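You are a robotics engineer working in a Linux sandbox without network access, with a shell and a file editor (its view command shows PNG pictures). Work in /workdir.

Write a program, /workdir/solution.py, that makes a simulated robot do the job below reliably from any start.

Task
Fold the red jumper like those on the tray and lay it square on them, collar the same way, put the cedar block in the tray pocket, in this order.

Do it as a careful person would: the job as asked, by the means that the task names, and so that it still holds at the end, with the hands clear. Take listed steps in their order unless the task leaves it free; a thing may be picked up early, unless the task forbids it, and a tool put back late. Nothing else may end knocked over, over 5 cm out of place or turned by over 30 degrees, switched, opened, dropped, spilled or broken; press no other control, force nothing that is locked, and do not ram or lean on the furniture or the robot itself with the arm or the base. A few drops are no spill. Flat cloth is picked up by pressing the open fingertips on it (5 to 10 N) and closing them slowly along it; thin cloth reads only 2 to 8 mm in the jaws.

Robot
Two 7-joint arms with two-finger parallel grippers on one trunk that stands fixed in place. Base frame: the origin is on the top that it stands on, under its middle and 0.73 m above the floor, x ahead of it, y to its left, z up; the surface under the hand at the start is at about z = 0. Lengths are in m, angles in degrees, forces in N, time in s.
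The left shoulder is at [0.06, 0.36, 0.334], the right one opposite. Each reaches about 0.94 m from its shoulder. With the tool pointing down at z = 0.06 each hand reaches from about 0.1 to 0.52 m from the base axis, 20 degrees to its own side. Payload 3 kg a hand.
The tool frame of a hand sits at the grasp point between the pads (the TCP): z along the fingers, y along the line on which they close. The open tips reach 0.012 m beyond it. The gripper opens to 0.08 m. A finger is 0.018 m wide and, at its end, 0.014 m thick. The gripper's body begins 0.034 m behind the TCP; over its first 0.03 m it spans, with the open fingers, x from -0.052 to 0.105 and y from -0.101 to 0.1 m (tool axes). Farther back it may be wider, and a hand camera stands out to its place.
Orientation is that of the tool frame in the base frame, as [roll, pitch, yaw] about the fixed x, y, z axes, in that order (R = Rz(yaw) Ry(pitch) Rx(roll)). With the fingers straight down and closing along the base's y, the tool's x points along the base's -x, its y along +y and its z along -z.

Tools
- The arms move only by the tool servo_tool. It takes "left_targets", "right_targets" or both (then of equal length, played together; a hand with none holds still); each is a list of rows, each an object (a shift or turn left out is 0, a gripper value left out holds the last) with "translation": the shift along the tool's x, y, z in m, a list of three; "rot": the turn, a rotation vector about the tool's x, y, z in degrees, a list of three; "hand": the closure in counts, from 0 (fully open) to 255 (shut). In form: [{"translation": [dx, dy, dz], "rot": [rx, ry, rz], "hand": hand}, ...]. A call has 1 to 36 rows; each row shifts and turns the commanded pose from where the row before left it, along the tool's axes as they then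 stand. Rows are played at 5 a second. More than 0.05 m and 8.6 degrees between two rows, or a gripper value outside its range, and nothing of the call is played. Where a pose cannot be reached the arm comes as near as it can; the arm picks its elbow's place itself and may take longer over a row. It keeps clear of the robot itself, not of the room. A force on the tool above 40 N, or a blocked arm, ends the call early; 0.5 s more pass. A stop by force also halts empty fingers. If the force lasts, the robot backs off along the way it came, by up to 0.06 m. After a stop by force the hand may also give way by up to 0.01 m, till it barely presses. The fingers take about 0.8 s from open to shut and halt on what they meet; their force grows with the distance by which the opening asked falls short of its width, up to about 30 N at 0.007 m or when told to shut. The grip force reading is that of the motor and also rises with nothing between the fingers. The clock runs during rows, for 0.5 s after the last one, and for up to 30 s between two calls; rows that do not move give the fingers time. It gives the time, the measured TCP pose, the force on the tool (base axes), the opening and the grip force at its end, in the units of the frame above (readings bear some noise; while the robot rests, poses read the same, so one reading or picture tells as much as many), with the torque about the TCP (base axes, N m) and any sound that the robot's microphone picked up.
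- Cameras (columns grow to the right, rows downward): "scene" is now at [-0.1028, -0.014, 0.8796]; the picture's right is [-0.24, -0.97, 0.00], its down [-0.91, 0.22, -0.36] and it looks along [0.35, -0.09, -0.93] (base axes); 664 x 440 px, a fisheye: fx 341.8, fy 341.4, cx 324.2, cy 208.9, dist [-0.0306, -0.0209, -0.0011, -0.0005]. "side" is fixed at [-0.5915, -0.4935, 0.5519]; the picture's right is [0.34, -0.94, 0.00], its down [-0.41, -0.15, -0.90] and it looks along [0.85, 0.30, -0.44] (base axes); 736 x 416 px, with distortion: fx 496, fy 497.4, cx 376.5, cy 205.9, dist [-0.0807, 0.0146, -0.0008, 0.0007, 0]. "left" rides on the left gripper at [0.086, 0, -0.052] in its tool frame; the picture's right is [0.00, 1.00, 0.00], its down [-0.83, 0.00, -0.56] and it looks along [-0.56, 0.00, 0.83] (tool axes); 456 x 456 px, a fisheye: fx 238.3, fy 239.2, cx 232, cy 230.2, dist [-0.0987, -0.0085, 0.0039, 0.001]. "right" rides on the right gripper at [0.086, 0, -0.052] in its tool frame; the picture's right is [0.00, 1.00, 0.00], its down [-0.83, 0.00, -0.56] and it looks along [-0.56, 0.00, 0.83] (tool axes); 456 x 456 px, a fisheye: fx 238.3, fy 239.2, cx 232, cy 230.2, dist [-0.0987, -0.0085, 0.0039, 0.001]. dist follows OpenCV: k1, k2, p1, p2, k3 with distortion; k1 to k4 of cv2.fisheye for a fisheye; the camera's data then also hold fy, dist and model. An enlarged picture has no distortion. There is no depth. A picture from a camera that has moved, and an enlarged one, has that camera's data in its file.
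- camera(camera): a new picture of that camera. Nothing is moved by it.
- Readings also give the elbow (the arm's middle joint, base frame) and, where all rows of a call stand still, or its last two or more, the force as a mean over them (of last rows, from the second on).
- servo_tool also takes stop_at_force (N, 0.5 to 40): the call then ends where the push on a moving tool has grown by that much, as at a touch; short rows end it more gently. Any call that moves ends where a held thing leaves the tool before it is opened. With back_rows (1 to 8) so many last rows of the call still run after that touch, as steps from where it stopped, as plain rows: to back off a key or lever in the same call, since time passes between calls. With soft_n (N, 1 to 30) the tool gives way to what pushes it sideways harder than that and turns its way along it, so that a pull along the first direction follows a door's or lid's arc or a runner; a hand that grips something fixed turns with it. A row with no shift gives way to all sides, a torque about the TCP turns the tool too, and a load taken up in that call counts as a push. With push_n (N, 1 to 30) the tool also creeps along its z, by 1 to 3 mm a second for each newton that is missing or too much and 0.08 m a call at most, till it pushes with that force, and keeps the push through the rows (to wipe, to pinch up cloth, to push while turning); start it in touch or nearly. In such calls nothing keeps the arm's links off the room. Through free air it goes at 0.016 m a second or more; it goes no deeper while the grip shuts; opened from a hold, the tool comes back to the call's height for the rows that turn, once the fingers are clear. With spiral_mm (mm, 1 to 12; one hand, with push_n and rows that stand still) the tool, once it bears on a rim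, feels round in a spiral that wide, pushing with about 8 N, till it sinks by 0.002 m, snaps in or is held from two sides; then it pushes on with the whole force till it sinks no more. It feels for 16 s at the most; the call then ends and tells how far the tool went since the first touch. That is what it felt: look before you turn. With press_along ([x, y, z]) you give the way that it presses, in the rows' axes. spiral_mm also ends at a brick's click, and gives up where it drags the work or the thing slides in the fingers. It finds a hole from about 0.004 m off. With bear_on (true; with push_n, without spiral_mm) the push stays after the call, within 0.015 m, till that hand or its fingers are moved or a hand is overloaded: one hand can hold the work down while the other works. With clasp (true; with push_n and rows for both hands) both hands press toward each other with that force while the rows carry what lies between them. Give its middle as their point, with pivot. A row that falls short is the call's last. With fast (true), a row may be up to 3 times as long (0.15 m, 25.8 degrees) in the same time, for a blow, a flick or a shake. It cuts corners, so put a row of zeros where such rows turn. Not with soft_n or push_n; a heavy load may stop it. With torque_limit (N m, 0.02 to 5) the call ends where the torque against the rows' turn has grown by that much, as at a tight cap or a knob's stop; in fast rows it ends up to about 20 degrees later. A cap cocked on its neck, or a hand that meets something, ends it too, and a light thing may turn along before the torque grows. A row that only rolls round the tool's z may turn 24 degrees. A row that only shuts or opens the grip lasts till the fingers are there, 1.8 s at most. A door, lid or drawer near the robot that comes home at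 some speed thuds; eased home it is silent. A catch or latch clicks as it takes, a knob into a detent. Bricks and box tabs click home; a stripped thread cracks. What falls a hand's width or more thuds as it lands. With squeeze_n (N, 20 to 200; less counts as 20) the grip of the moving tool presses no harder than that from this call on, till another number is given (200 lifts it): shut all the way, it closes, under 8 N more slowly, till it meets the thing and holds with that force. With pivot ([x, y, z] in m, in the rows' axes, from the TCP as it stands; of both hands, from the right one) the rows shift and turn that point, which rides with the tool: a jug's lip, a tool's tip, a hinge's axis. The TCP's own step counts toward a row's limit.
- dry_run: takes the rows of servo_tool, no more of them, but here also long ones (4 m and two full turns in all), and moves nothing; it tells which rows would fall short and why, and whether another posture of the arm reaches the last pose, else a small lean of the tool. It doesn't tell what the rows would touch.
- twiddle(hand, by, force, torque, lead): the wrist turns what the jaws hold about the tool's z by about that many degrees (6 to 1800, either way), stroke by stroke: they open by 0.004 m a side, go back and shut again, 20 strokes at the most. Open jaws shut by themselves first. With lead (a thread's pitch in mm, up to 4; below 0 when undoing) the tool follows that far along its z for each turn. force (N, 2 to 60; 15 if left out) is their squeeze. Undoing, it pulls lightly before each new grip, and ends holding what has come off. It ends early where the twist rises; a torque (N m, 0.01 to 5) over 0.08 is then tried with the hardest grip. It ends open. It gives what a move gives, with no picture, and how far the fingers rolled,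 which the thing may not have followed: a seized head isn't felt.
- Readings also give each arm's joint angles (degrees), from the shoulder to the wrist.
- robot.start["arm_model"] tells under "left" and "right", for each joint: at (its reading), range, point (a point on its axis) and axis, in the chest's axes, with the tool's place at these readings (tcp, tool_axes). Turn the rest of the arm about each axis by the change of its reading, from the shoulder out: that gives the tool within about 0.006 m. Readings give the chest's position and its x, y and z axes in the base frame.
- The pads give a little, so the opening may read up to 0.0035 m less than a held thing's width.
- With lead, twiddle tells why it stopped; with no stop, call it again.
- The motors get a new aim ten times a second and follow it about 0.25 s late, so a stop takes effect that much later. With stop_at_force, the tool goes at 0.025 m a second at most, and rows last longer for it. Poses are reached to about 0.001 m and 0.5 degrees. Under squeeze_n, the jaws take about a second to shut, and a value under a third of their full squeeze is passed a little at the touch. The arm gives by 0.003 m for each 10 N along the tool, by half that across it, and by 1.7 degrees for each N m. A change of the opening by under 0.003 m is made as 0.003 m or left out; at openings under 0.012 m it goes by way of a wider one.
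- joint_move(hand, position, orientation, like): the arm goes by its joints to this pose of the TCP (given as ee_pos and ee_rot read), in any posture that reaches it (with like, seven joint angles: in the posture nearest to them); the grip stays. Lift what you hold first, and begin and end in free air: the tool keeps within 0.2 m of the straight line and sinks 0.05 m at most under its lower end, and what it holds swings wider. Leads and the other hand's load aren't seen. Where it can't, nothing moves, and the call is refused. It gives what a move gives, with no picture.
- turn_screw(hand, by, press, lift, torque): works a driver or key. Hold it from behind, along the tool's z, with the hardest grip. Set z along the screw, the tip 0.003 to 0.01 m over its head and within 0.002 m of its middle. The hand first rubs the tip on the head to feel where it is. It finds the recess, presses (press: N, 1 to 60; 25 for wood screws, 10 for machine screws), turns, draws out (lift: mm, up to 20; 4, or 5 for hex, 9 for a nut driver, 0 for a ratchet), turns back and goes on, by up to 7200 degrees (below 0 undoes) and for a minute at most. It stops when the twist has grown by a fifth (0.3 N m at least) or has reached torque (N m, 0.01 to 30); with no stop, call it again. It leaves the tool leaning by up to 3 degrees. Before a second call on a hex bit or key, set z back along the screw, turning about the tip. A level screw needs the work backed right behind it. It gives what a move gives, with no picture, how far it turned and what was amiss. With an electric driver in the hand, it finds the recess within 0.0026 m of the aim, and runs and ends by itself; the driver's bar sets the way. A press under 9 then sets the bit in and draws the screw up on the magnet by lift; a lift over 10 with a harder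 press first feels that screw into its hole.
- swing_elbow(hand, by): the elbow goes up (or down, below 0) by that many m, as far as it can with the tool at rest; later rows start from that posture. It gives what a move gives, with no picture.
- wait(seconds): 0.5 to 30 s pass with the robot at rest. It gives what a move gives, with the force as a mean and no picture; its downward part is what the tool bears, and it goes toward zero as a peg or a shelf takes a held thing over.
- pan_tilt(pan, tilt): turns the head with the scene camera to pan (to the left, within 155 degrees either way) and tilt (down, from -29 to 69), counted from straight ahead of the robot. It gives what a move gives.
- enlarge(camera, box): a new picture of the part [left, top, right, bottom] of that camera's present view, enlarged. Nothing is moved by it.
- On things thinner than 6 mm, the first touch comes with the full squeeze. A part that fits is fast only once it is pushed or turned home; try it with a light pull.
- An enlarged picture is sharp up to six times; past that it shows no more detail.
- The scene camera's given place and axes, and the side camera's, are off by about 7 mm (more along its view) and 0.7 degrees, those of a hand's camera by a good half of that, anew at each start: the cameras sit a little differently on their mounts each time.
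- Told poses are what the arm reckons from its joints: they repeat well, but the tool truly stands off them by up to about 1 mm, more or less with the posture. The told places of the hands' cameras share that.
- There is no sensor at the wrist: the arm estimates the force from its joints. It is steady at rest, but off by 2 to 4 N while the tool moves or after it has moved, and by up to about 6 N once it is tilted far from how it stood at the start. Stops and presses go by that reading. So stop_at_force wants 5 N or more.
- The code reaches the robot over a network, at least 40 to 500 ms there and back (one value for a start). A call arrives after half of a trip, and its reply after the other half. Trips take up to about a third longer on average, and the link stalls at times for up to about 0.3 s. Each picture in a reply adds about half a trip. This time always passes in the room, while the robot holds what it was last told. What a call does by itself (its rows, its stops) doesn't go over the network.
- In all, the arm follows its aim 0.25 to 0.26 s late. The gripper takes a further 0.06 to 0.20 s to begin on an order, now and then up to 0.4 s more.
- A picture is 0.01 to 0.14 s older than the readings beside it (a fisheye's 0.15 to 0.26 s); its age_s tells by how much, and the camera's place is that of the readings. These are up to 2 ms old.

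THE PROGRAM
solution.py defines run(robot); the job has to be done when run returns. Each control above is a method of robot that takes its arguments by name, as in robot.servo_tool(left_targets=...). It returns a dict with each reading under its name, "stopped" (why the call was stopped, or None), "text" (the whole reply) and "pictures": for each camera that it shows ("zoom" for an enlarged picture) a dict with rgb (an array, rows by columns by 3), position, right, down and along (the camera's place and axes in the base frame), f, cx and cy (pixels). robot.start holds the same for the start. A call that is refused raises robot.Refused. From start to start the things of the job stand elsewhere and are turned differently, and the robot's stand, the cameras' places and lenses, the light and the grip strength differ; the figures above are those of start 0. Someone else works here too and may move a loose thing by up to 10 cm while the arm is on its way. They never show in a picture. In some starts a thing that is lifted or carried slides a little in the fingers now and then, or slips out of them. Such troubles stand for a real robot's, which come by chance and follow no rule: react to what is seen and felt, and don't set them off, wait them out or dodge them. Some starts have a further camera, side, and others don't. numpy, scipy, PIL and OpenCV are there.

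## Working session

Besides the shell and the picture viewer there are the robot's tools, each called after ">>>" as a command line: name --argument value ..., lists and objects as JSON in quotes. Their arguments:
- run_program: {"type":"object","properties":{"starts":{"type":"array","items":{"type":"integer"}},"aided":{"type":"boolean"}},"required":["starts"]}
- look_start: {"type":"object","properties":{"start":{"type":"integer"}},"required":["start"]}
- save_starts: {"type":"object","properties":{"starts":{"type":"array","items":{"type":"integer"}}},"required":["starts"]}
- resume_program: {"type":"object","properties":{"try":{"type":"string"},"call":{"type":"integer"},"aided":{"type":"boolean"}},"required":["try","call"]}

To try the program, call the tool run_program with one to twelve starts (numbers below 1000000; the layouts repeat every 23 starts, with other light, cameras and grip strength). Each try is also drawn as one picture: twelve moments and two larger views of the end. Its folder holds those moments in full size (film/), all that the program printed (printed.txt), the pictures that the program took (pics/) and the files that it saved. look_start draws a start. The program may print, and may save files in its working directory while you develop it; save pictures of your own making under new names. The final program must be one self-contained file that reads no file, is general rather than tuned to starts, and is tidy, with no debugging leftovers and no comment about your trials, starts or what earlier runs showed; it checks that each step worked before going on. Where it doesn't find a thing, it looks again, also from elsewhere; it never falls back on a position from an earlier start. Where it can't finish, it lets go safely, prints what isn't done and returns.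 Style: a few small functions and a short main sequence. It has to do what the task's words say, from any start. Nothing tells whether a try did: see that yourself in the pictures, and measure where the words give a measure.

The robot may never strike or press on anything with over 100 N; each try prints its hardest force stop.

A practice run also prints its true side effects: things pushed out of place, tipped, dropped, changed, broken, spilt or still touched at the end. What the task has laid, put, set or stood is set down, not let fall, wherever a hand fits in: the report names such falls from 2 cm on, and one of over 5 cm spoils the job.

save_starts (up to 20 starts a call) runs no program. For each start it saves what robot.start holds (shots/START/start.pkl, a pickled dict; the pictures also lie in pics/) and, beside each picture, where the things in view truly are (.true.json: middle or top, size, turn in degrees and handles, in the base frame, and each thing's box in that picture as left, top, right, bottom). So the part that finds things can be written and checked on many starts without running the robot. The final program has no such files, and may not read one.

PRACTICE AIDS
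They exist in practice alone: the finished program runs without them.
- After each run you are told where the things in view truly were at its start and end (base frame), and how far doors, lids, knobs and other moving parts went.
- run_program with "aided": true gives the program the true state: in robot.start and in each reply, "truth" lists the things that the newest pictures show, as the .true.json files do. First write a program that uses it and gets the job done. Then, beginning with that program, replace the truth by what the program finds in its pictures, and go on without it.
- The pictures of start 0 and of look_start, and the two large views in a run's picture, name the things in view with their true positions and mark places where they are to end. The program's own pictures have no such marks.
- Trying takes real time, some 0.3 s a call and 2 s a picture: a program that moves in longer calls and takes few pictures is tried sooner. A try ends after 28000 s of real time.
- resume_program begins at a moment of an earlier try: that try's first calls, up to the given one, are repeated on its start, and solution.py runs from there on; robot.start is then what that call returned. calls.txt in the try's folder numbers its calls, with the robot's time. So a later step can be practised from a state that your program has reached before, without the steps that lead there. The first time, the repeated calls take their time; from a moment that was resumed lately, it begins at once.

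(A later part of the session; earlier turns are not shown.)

```bash
cd /workdir; python3 -c "
import pickle, json, glob
for s in range(40):
    d=pickle.load(open(f'shots/{s}/start.pkl','rb'))
    t=json.load(open(f'shots/{s}/pics/000_scene.true.json'))['things']
    T={x['name']:x for x in t}
    print(s, list(d['pictures']), 'L',d['left_ee_pos'],'R',d['right_ee_pos'], d['head pan, tilt'], d['pictures']['scene']['position'], d['arm_model']['left']['point'][0], d['chest position'])
    for n,x in T.items():
        print('    ',n,{k:v for k,v in x.items() if k in ('centre','top','size','yaw','lies_open','top_z')})
"
mkdir -p tmp; python3 -c "
from PIL import Image
for name in ['side','scene']:
  for k in range(2):
    W,H=490,310
    im=Image.new('RGB',(W*4,H*3))
    for i in range(12):
        s=k*12+i
        a=Image.open(f'shots/{s}/pics/000_{name}.png').resize((W,H))
        im.paste(a,((i%4)*W,(i//4)*H))
    im.save(f'tmp/m_{name}{k}.png')
"
```

```text
0 ['scene', 'right', 'left', 'side'] L [0.5489, -0.109, 0.3087] R [0.3808, -0.553, 0.2681] [-13.7, 68.8] [-0.1028 -0.014   0.8796] [0.06, 0.36, 0.0] [-0.0, 0.0, 0.334]
     red jumper {'centre': [0.144, -0.689, 0.023], 'top_z': 0.07, 'lies_open': 0.19}
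     cedar block {'centre': [0.006, -0.122, 0.011], 'size': [0.07, 0.032, 0.022], 'yaw': 39.0}
     tray pocket {'top': [0.372, -0.019, 0.006], 'size': [0.218, 0.065], 'yaw': -111.0}
     knitwear tray {'centre': [0.259, 0.025, 0.015], 'size': [0.23, 0.32, 0.03], 'yaw': -111.0}
1 ['scene', 'right', 'left', 'side'] L [0.5571, -0.0637, 0.3396] R [0.4393, -0.5245, 0.2892] [-26.1, 68.8] [-0.1071 -0.0259  0.8796] [0.06, 0.36, 0.0] [0.0001, -0.0002, 0.3341]
     red jumper {'centre': [0.163, -0.692, 0.023], 'top_z': 0.07, 'lies_open': 0.19}
     cedar block {'centre': [0.013, -0.156, 0.011], 'size': [0.07, 0.032, 0.022], 'yaw': 9.0}
     tray pocket {'top': [0.369, 0.094, 0.006], 'size': [0.218, 0.065], 'yaw': -90.0}
2 ['scene', 'right', 'left', 'side'] L [0.4719, 0.5056, 0.3643] R [0.5458, 0.1041, 0.3381] [17.7, 54.6] [-0.0863  0.0235  0.8964] [0.06, 0.36, 0.0] [0.0001, 0.0002, 0.334]
     red jumper {'centre': [0.268, 0.689, 0.023], 'top_z': 0.07, 'lies_open': 0.18}
     cedar block {'centre': [0.408, 0.178, 0.011], 'size': [0.07, 0.032, 0.022], 'yaw': -119.0}
     tray pocket {'top': [0.141, -0.059, 0.006], 'size': [0.218, 0.065], 'yaw': 96.0}
     folded grey jumper {'centre': [0.319, -0.034, 0.044], 'size': [0.184, 0.183, 0.026], 'yaw': 98.0}
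     folded cream jumper {'centre': [0.317, -0.048, 0.019], 'size': [0.184, 0.183, 0.026], 'yaw': 95.0}
3 ['scene', 'right', 'left', 'side'] L [0.35, 0.5135, 0.3191] R [0.5368, 0.0392, 0.301] [17.8, 62.5] [-0.0958  0.0206  0.8865] [0.06, 0.36, 0.0] [-0.0002, 0.0, 0.334]
     red jumper {'centre': [0.287, 0.67, 0.023], 'top_z': 0.07, 'lies_open': 0.19}
     cedar block {'centre': [0.371, 0.134, 0.011], 'size': [0.07, 0.032, 0.022], 'yaw': 21.0}
     tray pocket {'top': [0.12, -0.032, 0.006], 'size': [0.218, 0.065], 'yaw': 83.0}
     folded grey jumper {'centre': [0.299, -0.048, 0.044], 'size': [0.184, 0.183, 0.026], 'yaw': 84.0}
     folded cream jumper {'centre': [0.291, -0.055, 0.019], 'size': [0.184, 0.183, 0.026], 'yaw': 82.0}
     knitwear tray {'centre': [0.241, -0.047, 0.015], 'size': [0.23, 0.32, 0.03], 'yaw': 83.0}
4 ['scene', 'right', 'left', 'side'] L [0.5564, -0.0621, 0.3359] R [0.3855, -0.5498, 0.2856] [-27.0, 56.8] [-0.0934 -0.0339  0.8936] [0.06, 0.36, 0.0] [-0.0001, 0.0001, 0.3341]
     red jumper {'centre': [0.197, -0.608, 0.023], 'top_z': 0.07, 'lies_open': 0.19}
     cedar block {'centre': [0.0, -0.117, 0.011], 'size': [0.07, 0.032, 0.022], 'yaw': -96.0}
     tray pocket {'top': [0.391, 0.06, 0.006], 'size': [0.218, 0.065], 'yaw': -89.0}
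     knitwear tray {'centre': [0.27, 0.057, 0.015], 'size': [0.23, 0.32, 0.03], 'yaw': -89.0}
5 ['scene', 'right', 'left', 'side'] L [0.4847, -0.0334, 0.3143] R [0.4511, -0.5259, 0.364] [-33.0, 46.5] [-0.0881 -0.0467  0.908 ] [0.06, 0.36, 0.0] [-0.0001, -0.0004, 0.3338]
     red jumper {'centre': [0.126, -0.657, 0.023], 'top_z': 0.07, 'lies_open': 0.19}
     cedar block {'centre': [0.004, -0.183, 0.011], 'size': [0.07, 0.032, 0.022], 'yaw': 82.0}
     tray pocket {'top': [0.383, -0.03, 0.006], 'size': [0.218, 0.065], 'yaw': -93.0}
     knitwear tray {'centre': [0.262, -0.023, 0.015], 'size': [0.23, 0.32, 0.03], 'yaw': -93.0}
     folded grey jumper {'centre': [0.204, -0.025, 0.044], 'size': [0.184, 0.183, 0.026], 'yaw': -92.0}
     folded cream jumper {'centre': [0.213, -0.017, 0.019], 'size': [0.184, 0.183, 0.026], 'yaw': -95.0}
6 ['scene', 'right', 'left', 'side'] L [0.4529, 0.4959, 0.3427] R [0.5189, 0.054, 0.2648] [23.7, 68.8] [-0.106   0.0237  0.8796] [0.06, 0.36, 0.0] [-0.0, 0.0001, 0.334]
     red jumper {'centre': [0.278, 0.681, 0.023], 'top_z': 0.07, 'lies_open': 0.19}
     cedar block {'centre': [0.404, 0.185, 0.011], 'size': [0.07, 0.032, 0.022], 'yaw': 87.0}
     tray pocket {'top': [0.151, -0.033, 0.006], 'size': [0.218, 0.065], 'yaw': 86.0}
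     folded grey jumper {'centre': [0.33, -0.039, 0.044], 'size': [0.184, 0.183, 0.026], 'yaw': 88.0}
     folded cream jumper {'centre': [0.321, -0.046, 0.019], 'size': [0.184, 0.183, 0.026], 'yaw': 85.0}
     knitwear tray {'centre': [0.272, -0.041, 0.015], 'size': [0.23, 0.32, 0.03], 'yaw': 86.0}
7 ['scene', 'right', 'left', 'side'] L [0.5772, -0.0685, 0.2796] R [0.4065, -0.4591, 0.3367] [-48.4, 65.4] [-0.1178 -0.0476  0.8832] [0.06, 0.36, 0.0] [-0.0001, -0.0, 0.3343]
     red jumper {'centre': [0.14, -0.67, 0.023], 'top_z': 0.07, 'lies_open': 0.19}
     cedar block {'centre': [-0.001, -0.14, 0.011], 'size': [0.07, 0.032, 0.022], 'yaw': -92.0}
     tray pocket {'top': [0.368, -0.014, 0.006], 'size': [0.218, 0.065], 'yaw': -92.0}
     knitwear tray {'centre': [0.247, -0.008, 0.015], 'size': [0.23, 0.32, 0.03], 'yaw': -92.0}
8 ['scene', 'right', 'left', 'side'] L [0.4261, 0.537, 0.2985] R [0.6066, 0.0265, 0.2586] [48.5, 68.8] [-0.121   0.0441  0.8796] [0.06, 0.36, 0.0] [-0.0001, -0.0001, 0.3341]
     red jumper {'centre': [0.258, 0.582, 0.023], 'top_z': 0.07, 'lies_open': 0.19}
     cedar block {'centre': [0.339, 0.055, 0.011], 'size': [0.07, 0.032, 0.022], 'yaw': 35.0}
     tray pocket {'top': [0.112, -0.125, 0.006], 'size': [0.218, 0.065], 'yaw': 88.0}
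     folded grey jumper {'centre': [0.291, -0.126, 0.044], 'size': [0.184, 0.183, 0.026], 'yaw': 89.0}
     folded cream jumper {'centre': [0.284, -0.133, 0.019], 'size': [0.184, 0.183, 0.026], 'yaw': 87.0}
9 ['scene', 'right', 'left', 'side'] L [0.4844, -0.0287, 0.2929] R [0.4521, -0.4967, 0.3052] [-37.0, 51.1] [-0.0952 -0.0488  0.9014] [0.06, 0.36, 0.0] [-0.0, -0.0001, 0.334]
     red jumper {'centre': [0.181, -0.647, 0.023], 'top_z': 0.07, 'lies_open': 0.19}
     cedar block {'centre': [0.031, -0.15, 0.011], 'size': [0.07, 0.032, 0.022], 'yaw': 177.0}
     tray pocket {'top': [0.35, 0.006, 0.006], 'size': [0.218, 0.065], 'yaw': -91.0}
     knitwear tray {'centre': [0.229, 0.007, 0.015], 'size': [0.23, 0.32, 0.03], 'yaw': -91.0}
     folded grey jumper {'centre': [0.171, 0.002, 0.044], 'size': [0.184, 0.183, 0.026], 'yaw': -89.0}
     folded cream jumper {'centre': [0.177, 0.01, 0.019], 'size': [0.184, 0.183, 0.026], 'yaw': -92.0}
10 ['scene', 'right', 'left', 'side'] L [0.5529, -0.0698, 0.3255] R [0.4388, -0.4762, 0.3254] [-7.2, 68.8] [-0.1016 -0.0074  0.8796] [0.06, 0.36, 0.0] [-0.0, -0.0001, 0.334]
     red jumper {'centre': [0.112, -0.597, 0.023], 'top_z': 0.07, 'lies_open': 0.19}
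     cedar block {'centre': [0.033, -0.135, 0.011], 'size': [0.07, 0.032, 0.022], 'yaw': 132.0}
     tray pocket {'top': [0.365, 0.146, 0.006], 'size': [0.218, 0.065], 'yaw': -64.0}
11 ['scene', 'right', 'left', 'side'] L [0.5556, -0.0632, 0.3485] R [0.4003, -0.43, 0.2586] [-44.9, 68.8] [-0.1183 -0.0416  0.8796] [0.06, 0.36, 0.0] [-0.0, 0.0001, 0.3343]
     red jumper {'centre': [0.148, -0.609, 0.023], 'top_z': 0.07, 'lies_open': 0.18}
     cedar block {'centre': [0.017, -0.133, 0.011], 'size': [0.07, 0.032, 0.022], 'yaw': -87.0}
     tray pocket {'top': [0.378, 0.045, 0.006], 'size': [0.218, 0.065], 'yaw': -110.0}
12 ['scene', 'right', 'left', 'side'] L [0.4649, 0.4842, 0.3298] R [0.5582, 0.0443, 0.27] [28.3, 68.8] [-0.1081  0.0279  0.8796] [0.06, 0.36, 0.0] [0.0, -0.0001, 0.334]
     red jumper {'centre': [0.232, 0.577, 0.023], 'top_z': 0.07, 'lies_open': 0.19}
     cedar block {'centre': [0.37, 0.164, 0.011], 'size': [0.07, 0.032, 0.022], 'yaw': 79.0}
     tray pocket {'top': [0.134, -0.065, 0.006], 'size': [0.218, 0.065], 'yaw': 85.0}
     folded grey jumper {'centre': [0.313, -0.076, 0.044], 'size': [0.184, 0.183, 0.026], 'yaw': 86.0}
     folded cream jumper {'centre': [0.304, -0.083, 0.019], 'size': [0.184, 0.183, 0.026], 'yaw': 83.0}
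     knitwear tray {'centre': [0.255, -0.076, 0.015], 'size': [0.23, 0.32, 0.03], 'yaw': 85.0}
13 ['scene', 'right', 'left', 'side'] L [0.5316, -0.0894, 0.2662] R [0.4031, -0.45, 0.2901] [-57.1, 68.8] [-0.128  -0.0495  0.8796] [0.06, 0.36, 0.0] [-0.0001, 0.0, 0.334]
     red jumper {'centre': [0.056, -0.617, 0.023], 'top_z': 0.07, 'lies_open': 0.19}
     cedar block {'centre': [0.006, -0.107, 0.011], 'size': [0.07, 0.032, 0.022], 'yaw': -84.0}
     tray pocket {'top': [0.384, -0.019, 0.006], 'size': [0.218, 0.065], 'yaw': -83.0}
     knitwear tray {'centre': [0.263, -0.033, 0.015], 'size': [0.23, 0.32, 0.03], 'yaw': -83.0}
     folded grey jumper {'centre': [0.206, -0.046, 0.044], 'size': [0.184, 0.183, 0.026], 'yaw': -82.0}
     folded cream jumper {'centre': [0.209, -0.03, 0.019], 'size': [0.184, 0.183, 0.026], 'yaw': -84.0}
14 ['scene', 'right', 'left', 'side'] L [0.5524, -0.103, 0.3551] R [0.3878, -0.5273, 0.2868] [-23.8, 68.8] [-0.1061 -0.0238  0.8796] [0.06, 0.36, 0.0] [0.0001, -0.0001, 0.3341]
     red jumper {'centre': [0.149, -0.587, 0.023], 'top_z': 0.07, 'lies_open': 0.19}
     cedar block {'centre': [0.034, -0.174, 0.011], 'size': [0.07, 0.032, 0.022], 'yaw': -56.0}
     tray pocket {'top': [0.396, -0.024, 0.006], 'size': [0.218, 0.065], 'yaw': -78.0}
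     knitwear tray {'centre': [0.278, -0.05, 0.015], 'size': [0.23, 0.32, 0.03], 'yaw': -78.0}
15 ['scene', 'right', 'left', 'side'] L [0.4083, 0.4608, 0.3642] R [0.5339, 0.0189, 0.3469] [33.8, 62.7] [-0.1041  0.0374  0.8863] [0.06, 0.36, 0.0] [0.0, 0.0002, 0.334]
     red jumper {'centre': [0.232, 0.616, 0.023], 'top_z': 0.07, 'lies_open': 0.19}
     cedar block {'centre': [0.373, 0.129, 0.011], 'size': [0.07, 0.032, 0.022], 'yaw': -94.0}
     tray pocket {'top': [0.139, -0.088, 0.006], 'size': [0.218, 0.065], 'yaw': 100.0}
     folded grey jumper {'centre': [0.315, -0.053, 0.044], 'size': [0.184, 0.183, 0.026], 'yaw': 101.0}
     folded cream jumper {'centre': [0.313, -0.072, 0.019], 'size': [0.184, 0.183, 0.026], 'yaw': 98.0}
16 ['scene', 'right', 'left', 'side'] L [0.5638, -0.0257, 0.3593] R [0.3176, -0.4649, 0.3483] [-55.7, 68.8] [-0.1268 -0.0487  0.8795] [0.06, 0.36, 0.0] [0.0, -0.0001, 0.334]
     red jumper {'centre': [0.064, -0.64, 0.023], 'top_z': 0.07, 'lies_open': 0.18}
     cedar block {'centre': [-0.004, -0.185, 0.011], 'size': [0.07, 0.032, 0.022], 'yaw': 127.0}
     tray pocket {'top': [0.388, -0.046, 0.006], 'size': [0.218, 0.065], 'yaw': -78.0}
17 ['scene', 'right', 'left', 'side'] L [0.4047, 0.5249, 0.3275] R [0.4843, 0.0324, 0.3497] [47.9, 68.8] [-0.1205  0.0437  0.8795] [0.06, 0.36, 0.0] [-0.0001, -0.0, 0.3341]
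     red jumper {'centre': [0.273, 0.594, 0.023], 'top_z': 0.07, 'lies_open': 0.19}
     cedar block {'centre': [0.378, 0.134, 0.011], 'size': [0.07, 0.032, 0.022], 'yaw': -15.0}
     tray pocket {'top': [0.157, -0.036, 0.006], 'size': [0.218, 0.065], 'yaw': 88.0}
     folded grey jumper {'centre': [0.337, -0.038, 0.044], 'size': [0.184, 0.183, 0.026], 'yaw': 89.0}
     folded cream jumper {'centre': [0.329, -0.045, 0.019], 'size': [0.184, 0.183, 0.026], 'yaw': 86.0}
     knitwear tray {'centre': [0.279, -0.041, 0.015], 'size': [0.23, 0.32, 0.03], 'yaw': 88.0}
18 ['scene', 'right', 'left', 'side'] L [0.5759, -0.109, 0.3182] R [0.4198, -0.458, 0.3639] [-22.8, 65.6] [-0.1016 -0.0246  0.883 ] [0.06, 0.36, 0.0] [0.0002, 0.0, 0.3339]
     red jumper {'centre': [0.098, -0.665, 0.023], 'top_z': 0.07, 'lies_open': 0.19}
     cedar block {'centre': [0.013, -0.188, 0.011], 'size': [0.07, 0.032, 0.022], 'yaw': -63.0}
     tray pocket {'top': [0.368, 0.154, 0.006], 'size': [0.218, 0.065], 'yaw': -69.0}
19 ['scene', 'right', 'left', 'side'] L [0.3411, 0.3951, 0.3049] R [0.5265, 0.0876, 0.3204] [35.0, 68.8] [-0.1118  0.0338  0.8796] [0.06, 0.36, 0.0] [-0.0001, -0.0, 0.334]
     red jumper {'centre': [0.216, 0.577, 0.023], 'top_z': 0.07, 'lies_open': 0.19}
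     cedar block {'centre': [0.376, 0.154, 0.011], 'size': [0.07, 0.032, 0.022], 'yaw': 99.0}
     tray pocket {'top': [0.111, -0.036, 0.006], 'size': [0.218, 0.065], 'yaw': 87.0}
     folded grey jumper {'centre': [0.29, -0.041, 0.044], 'size': [0.184, 0.183, 0.026], 'yaw': 88.0}
     folded cream jumper {'centre': [0.282, -0.048, 0.019], 'size': [0.184, 0.183, 0.026], 'yaw': 85.0}
20 ['scene', 'right', 'left', 'side'] L [0.5521, -0.0957, 0.2881] R [0.3828, -0.5256, 0.2718] [-43.0, 68.8] [-0.1169 -0.0402  0.8796] [0.06, 0.36, 0.0] [-0.0, -0.0, 0.334]
     red jumper {'centre': [0.176, -0.58, 0.023], 'top_z': 0.07, 'lies_open': 0.19}
     cedar block {'centre': [0.015, -0.164, 0.011], 'size': [0.07, 0.032, 0.022], 'yaw': -42.0}
     tray pocket {'top': [0.367, 0.058, 0.006], 'size': [0.218, 0.065], 'yaw': -105.0}
     knitwear tray {'centre': [0.249, 0.088, 0.015], 'size': [0.23, 0.32, 0.03], 'yaw': -105.0}
21 ['scene', 'right', 'left', 'side'] L [0.5508, -0.102, 0.3224] R [0.3601, -0.4787, 0.2769] [-26.5, 55.4] [-0.0917 -0.0342  0.8955] [0.06, 0.36, 0.0] [-0.0, -0.0001, 0.334]
     red jumper {'centre': [0.085, -0.594, 0.023], 'top_z': 0.07, 'lies_open': 0.19}
     cedar block {'centre': [-0.004, -0.186, 0.011], 'size': [0.07, 0.032, 0.022], 'yaw': -44.0}
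     tray pocket {'top': [0.377, 0.033, 0.006], 'size': [0.218, 0.065], 'yaw': -77.0}
     knitwear tray {'centre': [0.259, 0.005, 0.015], 'size': [0.23, 0.32, 0.03], 'yaw': -77.0}
22 ['scene', 'right', 'left', 'side'] L [0.5296, -0.0004, 0.3117] R [0.367, -0.4593, 0.3319] [-38.6, 68.8] [-0.114  -0.0368  0.8796] [0.06, 0.36, 0.0] [-0.0, 0.0001, 0.3341]
     red jumper {'centre': [0.143, -0.652, 0.023], 'top_z': 0.07, 'lies_open': 0.19}
     cedar block {'centre': [0.029, -0.136, 0.011], 'size': [0.07, 0.032, 0.022], 'yaw': 151.0}
     tray pocket {'top': [0.38, 0.025, 0.006], 'size': [0.218, 0.065], 'yaw': -93.0}
     knitwear tray {'centre': [0.259, 0.03, 0.015], 'size': [0.23, 0.32, 0.03], 'yaw': -93.0}
     folded grey jumper {'centre': [0.201, 0.028, 0.044], 'size': [0.184, 0.183, 0.026], 'yaw': -91.0}
     folded cream jumper {'centre': [0.209, 0.035, 0.019], 'size': [0.184, 0.183, 0.026], 'yaw': -94.0}
23 ['scene', 'right', 'left', 'side'] L [0.481, -0.065, 0.3611] R [0.338, -0.5218, 0.3339] [-37.8, 51.6] [-0.0964 -0.0495  0.9006] [0.06, 0.36, 0.0] [-0.0, -0.0, 0.3342]
     red jumper {'centre': [0.144, -0.689, 0.023], 'top_z': 0.07, 'lies_open': 0.19}
     cedar block {'centre': [0.006, -0.122, 0.011], 'size': [0.07, 0.032, 0.022], 'yaw': 39.0}
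     tray pocket {'top': [0.372, -0.019, 0.006], 'size': [0.218, 0.065], 'yaw': -111.0}
     knitwear tray {'centre': [0.259, 0.025, 0.015], 'size': [0.23, 0.32, 0.03], 'yaw': -111.0}
     folded grey jumper {'centre': [0.203, 0.041, 0.044], 'size': [0.184, 0.183, 0.026], 'yaw': -110.0}
     folded cream jumper {'centre': [0.208, 0.046, 0.019], 'size': [0.184, 0.183, 0.026], 'yaw': -113.0}
24 ['scene', 'right', 'left', 'side'] L [0.5809, -0.0103, 0.3509] R [0.4338, -0.4593, 0.3614] [-51.3, 68.8] [-0.1232 -0.046   0.8796] [0.06, 0.36, 0.0] [-0.0001, -0.0, 0.334]
     red jumper {'centre': [0.163, -0.692, 0.023], 'top_z': 0.07, 'lies_open': 0.19}
     cedar block {'centre': [0.013, -0.156, 0.011], 'size': [0.07, 0.032, 0.022], 'yaw': 9.0}
     tray pocket {'top': [0.369, 0.094, 0.006], 'size': [0.218, 0.065], 'yaw': -90.0}
25 ['scene', 'right', 'left', 'side'] L [0.4451, 0.5033, 0.3537] R [0.5555, 0.0675, 0.3447] [38.2, 59.6] [-0.1039  0.044   0.89  ] [0.06, 0.36, 0.0] [0.0, -0.0, 0.3339]
     red jumper {'centre': [0.268, 0.689, 0.023], 'top_z': 0.07, 'lies_open': 0.18}
     cedar block {'centre': [0.408, 0.178, 0.011], 'size': [0.07, 0.032, 0.022], 'yaw': -119.0}
     tray pocket {'top': [0.141, -0.059, 0.006], 'size': [0.218, 0.065], 'yaw': 96.0}
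     folded grey jumper {'centre': [0.319, -0.034, 0.044], 'size': [0.184, 0.183, 0.026], 'yaw': 98.0}
     folded cream jumper {'centre': [0.317, -0.048, 0.019], 'size': [0.184, 0.183, 0.026], 'yaw': 95.0}
26 ['scene', 'right', 'left', 'side'] L [0.406, 0.5528, 0.3637] R [0.5701, 0.0065, 0.2712] [25.0, 50.7] [-0.086   0.0344  0.9019] [0.06, 0.36, 0.0] [0.0, 0.0001, 0.334]
     red jumper {'centre': [0.287, 0.67, 0.023], 'top_z': 0.07, 'lies_open': 0.19}
     cedar block {'centre': [0.371, 0.134, 0.011], 'size': [0.07, 0.032, 0.022], 'yaw': 21.0}
     tray pocket {'top': [0.12, -0.032, 0.006], 'size': [0.218, 0.065], 'yaw': 83.0}
     folded grey jumper {'centre': [0.299, -0.048, 0.044], 'size': [0.184, 0.183, 0.026], 'yaw': 84.0}
     folded cream jumper {'centre': [0.291, -0.055, 0.019], 'size': [0.184, 0.183, 0.026], 'yaw': 82.0}
     knitwear tray {'centre': [0.241, -0.046, 0.015], 'size': [0.23, 0.32, 0.03], 'yaw': 83.0}
27 ['scene', 'right', 'left', 'side'] L [0.5556, -0.0705, 0.3056] R [0.4496, -0.5018, 0.3555] [-10.8, 68.8] [-0.1021 -0.0111  0.8796] [0.06, 0.36, 0.0] [0.0001, 0.0, 0.3341]
     red jumper {'centre': [0.197, -0.608, 0.023], 'top_z': 0.07, 'lies_open': 0.19}
     cedar block {'centre': [0.0, -0.117, 0.011], 'size': [0.07, 0.032, 0.022], 'yaw': -96.0}
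     tray pocket {'top': [0.391, 0.06, 0.006], 'size': [0.218, 0.065], 'yaw': -89.0}
     knitwear tray {'centre': [0.27, 0.057, 0.015], 'size': [0.23, 0.32, 0.03], 'yaw': -89.0}
     folded grey jumper {'centre': [0.212, 0.05, 0.044], 'size': [0.184, 0.183, 0.026], 'yaw': -87.0}
28 ['scene', 'right', 'left', 'side'] L [0.4845, -0.0235, 0.2802] R [0.4325, -0.5138, 0.3357] [-49.1, 47.6] [-0.1045 -0.064   0.9064] [0.06, 0.36, 0.0] [-0.0001, 0.0, 0.334]
     red jumper {'centre': [0.126, -0.657, 0.023], 'top_z': 0.07, 'lies_open': 0.19}
     cedar block {'centre': [0.004, -0.183, 0.011], 'size': [0.07, 0.032, 0.022], 'yaw': 82.0}
     tray pocket {'top': [0.383, -0.029, 0.006], 'size': [0.218, 0.065], 'yaw': -93.0}
     knitwear tray {'centre': [0.262, -0.023, 0.015], 'size': [0.23, 0.32, 0.03], 'yaw': -93.0}
     folded grey jumper {'centre': [0.204, -0.025, 0.044], 'size': [0.184, 0.183, 0.026], 'yaw': -92.0}
     folded cream jumper {'centre': [0.213, -0.017, 0.019], 'size': [0.184, 0.183, 0.026], 'yaw': -95.0}
29 ['scene', 'right', 'left', 'side'] L [0.3559, 0.5424, 0.2924] R [0.481, 0.0614, 0.2719] [53.9, 58.2] [-0.117   0.059   0.8918] [0.06, 0.36, 0.0] [-0.0001, -0.0002, 0.334]
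     red jumper {'centre': [0.278, 0.681, 0.023], 'top_z': 0.07, 'lies_open': 0.19}
     cedar block {'centre': [0.404, 0.185, 0.011], 'size': [0.07, 0.032, 0.022], 'yaw': 87.0}
     tray pocket {'top': [0.151, -0.033, 0.006], 'size': [0.218, 0.065], 'yaw': 86.0}
     folded grey jumper {'centre': [0.33, -0.039, 0.044], 'size': [0.184, 0.183, 0.026], 'yaw': 88.0}
     folded cream jumper {'centre': [0.321, -0.046, 0.019], 'size': [0.184, 0.183, 0.026], 'yaw': 85.0}
     knitwear tray {'centre': [0.272, -0.041, 0.015], 'size': [0.23, 0.32, 0.03], 'yaw': 86.0}
30 ['scene', 'right', 'left', 'side'] L [0.4845, -0.0236, 0.314] R [0.411, -0.4772, 0.2878] [-29.7, 67.9] [-0.1077 -0.0299  0.8805] [0.06, 0.36, 0.0] [-0.0, -0.0001, 0.3339]
     red jumper {'centre': [0.14, -0.67, 0.023], 'top_z': 0.07, 'lies_open': 0.19}
     cedar block {'centre': [-0.001, -0.14, 0.011], 'size': [0.07, 0.032, 0.022], 'yaw': -92.0}
     tray pocket {'top': [0.368, -0.014, 0.006], 'size': [0.218, 0.065], 'yaw': -92.0}
     knitwear tray {'centre': [0.247, -0.008, 0.015], 'size': [0.23, 0.32, 0.03], 'yaw': -92.0}
     folded grey jumper {'centre': [0.189, -0.011, 0.044], 'size': [0.184, 0.183, 0.026], 'yaw': -91.0}
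     folded cream jumper {'centre': [0.197, -0.004, 0.019], 'size': [0.184, 0.183, 0.026], 'yaw': -94.0}
31 ['scene', 'right', 'left', 'side'] L [0.3172, 0.4131, 0.3144] R [0.5549, 0.0751, 0.3432] [22.0, 63.5] [-0.0987  0.0247  0.8853] [0.06, 0.36, 0.0] [0.0001, 0.0, 0.3339]
     red jumper {'centre': [0.258, 0.582, 0.023], 'top_z': 0.07, 'lies_open': 0.19}
     cedar block {'centre': [0.339, 0.055, 0.011], 'size': [0.07, 0.032, 0.022], 'yaw': 35.0}
     tray pocket {'top': [0.112, -0.125, 0.006], 'size': [0.218, 0.065], 'yaw': 88.0}
     folded grey jumper {'centre': [0.291, -0.126, 0.044], 'size': [0.184, 0.183, 0.026], 'yaw': 89.0}
32 ['scene', 'right', 'left', 'side'] L [0.4843, -0.0284, 0.3264] R [0.3669, -0.5627, 0.283] [-19.6, 56.4] [-0.0892 -0.0252  0.8941] [0.06, 0.36, 0.0] [-0.0001, 0.0, 0.334]
     red jumper {'centre': [0.181, -0.647, 0.023], 'top_z': 0.07, 'lies_open': 0.19}
     cedar block {'centre': [0.031, -0.15, 0.011], 'size': [0.07, 0.032, 0.022], 'yaw': 177.0}
     tray pocket {'top': [0.35, 0.006, 0.006], 'size': [0.218, 0.065], 'yaw': -91.0}
     knitwear tray {'centre': [0.229, 0.007, 0.015], 'size': [0.23, 0.32, 0.03], 'yaw': -91.0}
     folded grey jumper {'centre': [0.171, 0.002, 0.044], 'size': [0.184, 0.183, 0.026], 'yaw': -89.0}
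     folded cream jumper {'centre': [0.177, 0.01, 0.019], 'size': [0.184, 0.183, 0.026], 'yaw': -92.0}
33 ['scene', 'right', 'left', 'side'] L [0.5756, -0.0209, 0.3323] R [0.3769, -0.5543, 0.335] [-38.7, 56.7] [-0.1015 -0.0468  0.8938] [0.06, 0.36, 0.0] [0.0, -0.0001, 0.334]
     red jumper {'centre': [0.112, -0.597, 0.023], 'top_z': 0.07, 'lies_open': 0.19}
     cedar block {'centre': [0.033, -0.135, 0.011], 'size': [0.07, 0.032, 0.022], 'yaw': 132.0}
     tray pocket {'top': [0.365, 0.146, 0.006], 'size': [0.218, 0.065], 'yaw': -64.0}
34 ['scene', 'right', 'left', 'side'] L [0.5159, -0.093, 0.3503] R [0.378, -0.4225, 0.3346] [-37.6, 58.4] [-0.102  -0.0447  0.8906] [0.06, 0.36, 0.0] [0.0, -0.0, 0.3339]
     red jumper {'centre': [0.148, -0.609, 0.023], 'top_z': 0.07, 'lies_open': 0.18}
     cedar block {'centre': [0.017, -0.133, 0.011], 'size': [0.07, 0.032, 0.022], 'yaw': -87.0}
     tray pocket {'top': [0.378, 0.045, 0.006], 'size': [0.218, 0.065], 'yaw': -110.0}
35 ['scene', 'right', 'left', 'side'] L [0.4095, 0.5325, 0.3556] R [0.5309, 0.0896, 0.2931] [59.0, 68.8] [-0.1297  0.0504  0.8796] [0.06, 0.36, 0.0] [-0.0001, 0.0001, 0.3339]
     red jumper {'centre': [0.232, 0.577, 0.023], 'top_z': 0.07, 'lies_open': 0.19}
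     cedar block {'centre': [0.37, 0.164, 0.011], 'size': [0.07, 0.032, 0.022], 'yaw': 79.0}
     tray pocket {'top': [0.134, -0.065, 0.006], 'size': [0.218, 0.065], 'yaw': 85.0}
     folded grey jumper {'centre': [0.313, -0.076, 0.044], 'size': [0.184, 0.183, 0.026], 'yaw': 86.0}
     folded cream jumper {'centre': [0.304, -0.083, 0.019], 'size': [0.184, 0.183, 0.026], 'yaw': 83.0}
     knitwear tray {'centre': [0.255, -0.076, 0.015], 'size': [0.23, 0.32, 0.03], 'yaw': 85.0}
36 ['scene', 'right', 'left', 'side'] L [0.4847, -0.0186, 0.362] R [0.3671, -0.5623, 0.2734] [-45.2, 48.8] [-0.1    -0.0604  0.9027] [0.06, 0.36, 0.0] [-0.0001, -0.0001, 0.334]
     red jumper {'centre': [0.056, -0.617, 0.023], 'top_z': 0.07, 'lies_open': 0.19}
     cedar block {'centre': [0.006, -0.107, 0.011], 'size': [0.07, 0.032, 0.022], 'yaw': -84.0}
     tray pocket {'top': [0.384, -0.019, 0.006], 'size': [0.218, 0.065], 'yaw': -83.0}
     knitwear tray {'centre': [0.263, -0.033, 0.015], 'size': [0.23, 0.32, 0.03], 'yaw': -83.0}
     folded grey jumper {'centre': [0.206, -0.046, 0.044], 'size': [0.184, 0.183, 0.026], 'yaw': -82.0}
     folded cream jumper {'centre': [0.209, -0.03, 0.019], 'size': [0.184, 0.183, 0.026], 'yaw': -84.0}
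37 ['scene', 'right', 'left', 'side'] L [0.5915, -0.029, 0.3451] R [0.3572, -0.4426, 0.3227] [-51.9, 68.8] [-0.1237 -0.0464  0.8796] [0.06, 0.36, 0.0] [0.0001, 0.0001, 0.334]
     red jumper {'centre': [0.149, -0.587, 0.023], 'top_z': 0.07, 'lies_open': 0.19}
     cedar block {'centre': [0.034, -0.174, 0.011], 'size': [0.07, 0.032, 0.022], 'yaw': -56.0}
     tray pocket {'top': [0.396, -0.024, 0.006], 'size': [0.218, 0.065], 'yaw': -78.0}
38 ['scene', 'right', 'left', 'side'] L [0.4505, 0.4986, 0.3261] R [0.5161, 0.0285, 0.3566] [34.1, 68.8] [-0.1112  0.033   0.8796] [0.06, 0.36, 0.0] [-0.0001, -0.0, 0.3339]
     red jumper {'centre': [0.232, 0.616, 0.023], 'top_z': 0.07, 'lies_open': 0.19}
     cedar block {'centre': [0.373, 0.129, 0.011], 'size': [0.07, 0.032, 0.022], 'yaw': -94.0}
     tray pocket {'top': [0.139, -0.088, 0.006], 'size': [0.218, 0.065], 'yaw': 100.0}
     folded grey jumper {'centre': [0.315, -0.053, 0.044], 'size': [0.184, 0.183, 0.026], 'yaw': 101.0}
     folded cream jumper {'centre': [0.313, -0.072, 0.019], 'size': [0.184, 0.183, 0.026], 'yaw': 98.0}
39 ['scene', 'right', 'left', 'side'] L [0.5873, -0.0826, 0.3503] R [0.3549, -0.4676, 0.3561] [-56.1, 68.8] [-0.1271 -0.0489  0.8796] [0.06, 0.36, 0.0] [0.0002, 0.0, 0.3339]
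     red jumper {'centre': [0.064, -0.64, 0.023], 'top_z': 0.07, 'lies_open': 0.18}
     cedar block {'centre': [-0.004, -0.185, 0.011], 'size': [0.07, 0.032, 0.022], 'yaw': 127.0}
     tray pocket {'top': [0.388, -0.046, 0.006], 'size': [0.218, 0.065], 'yaw': -78.0}
```

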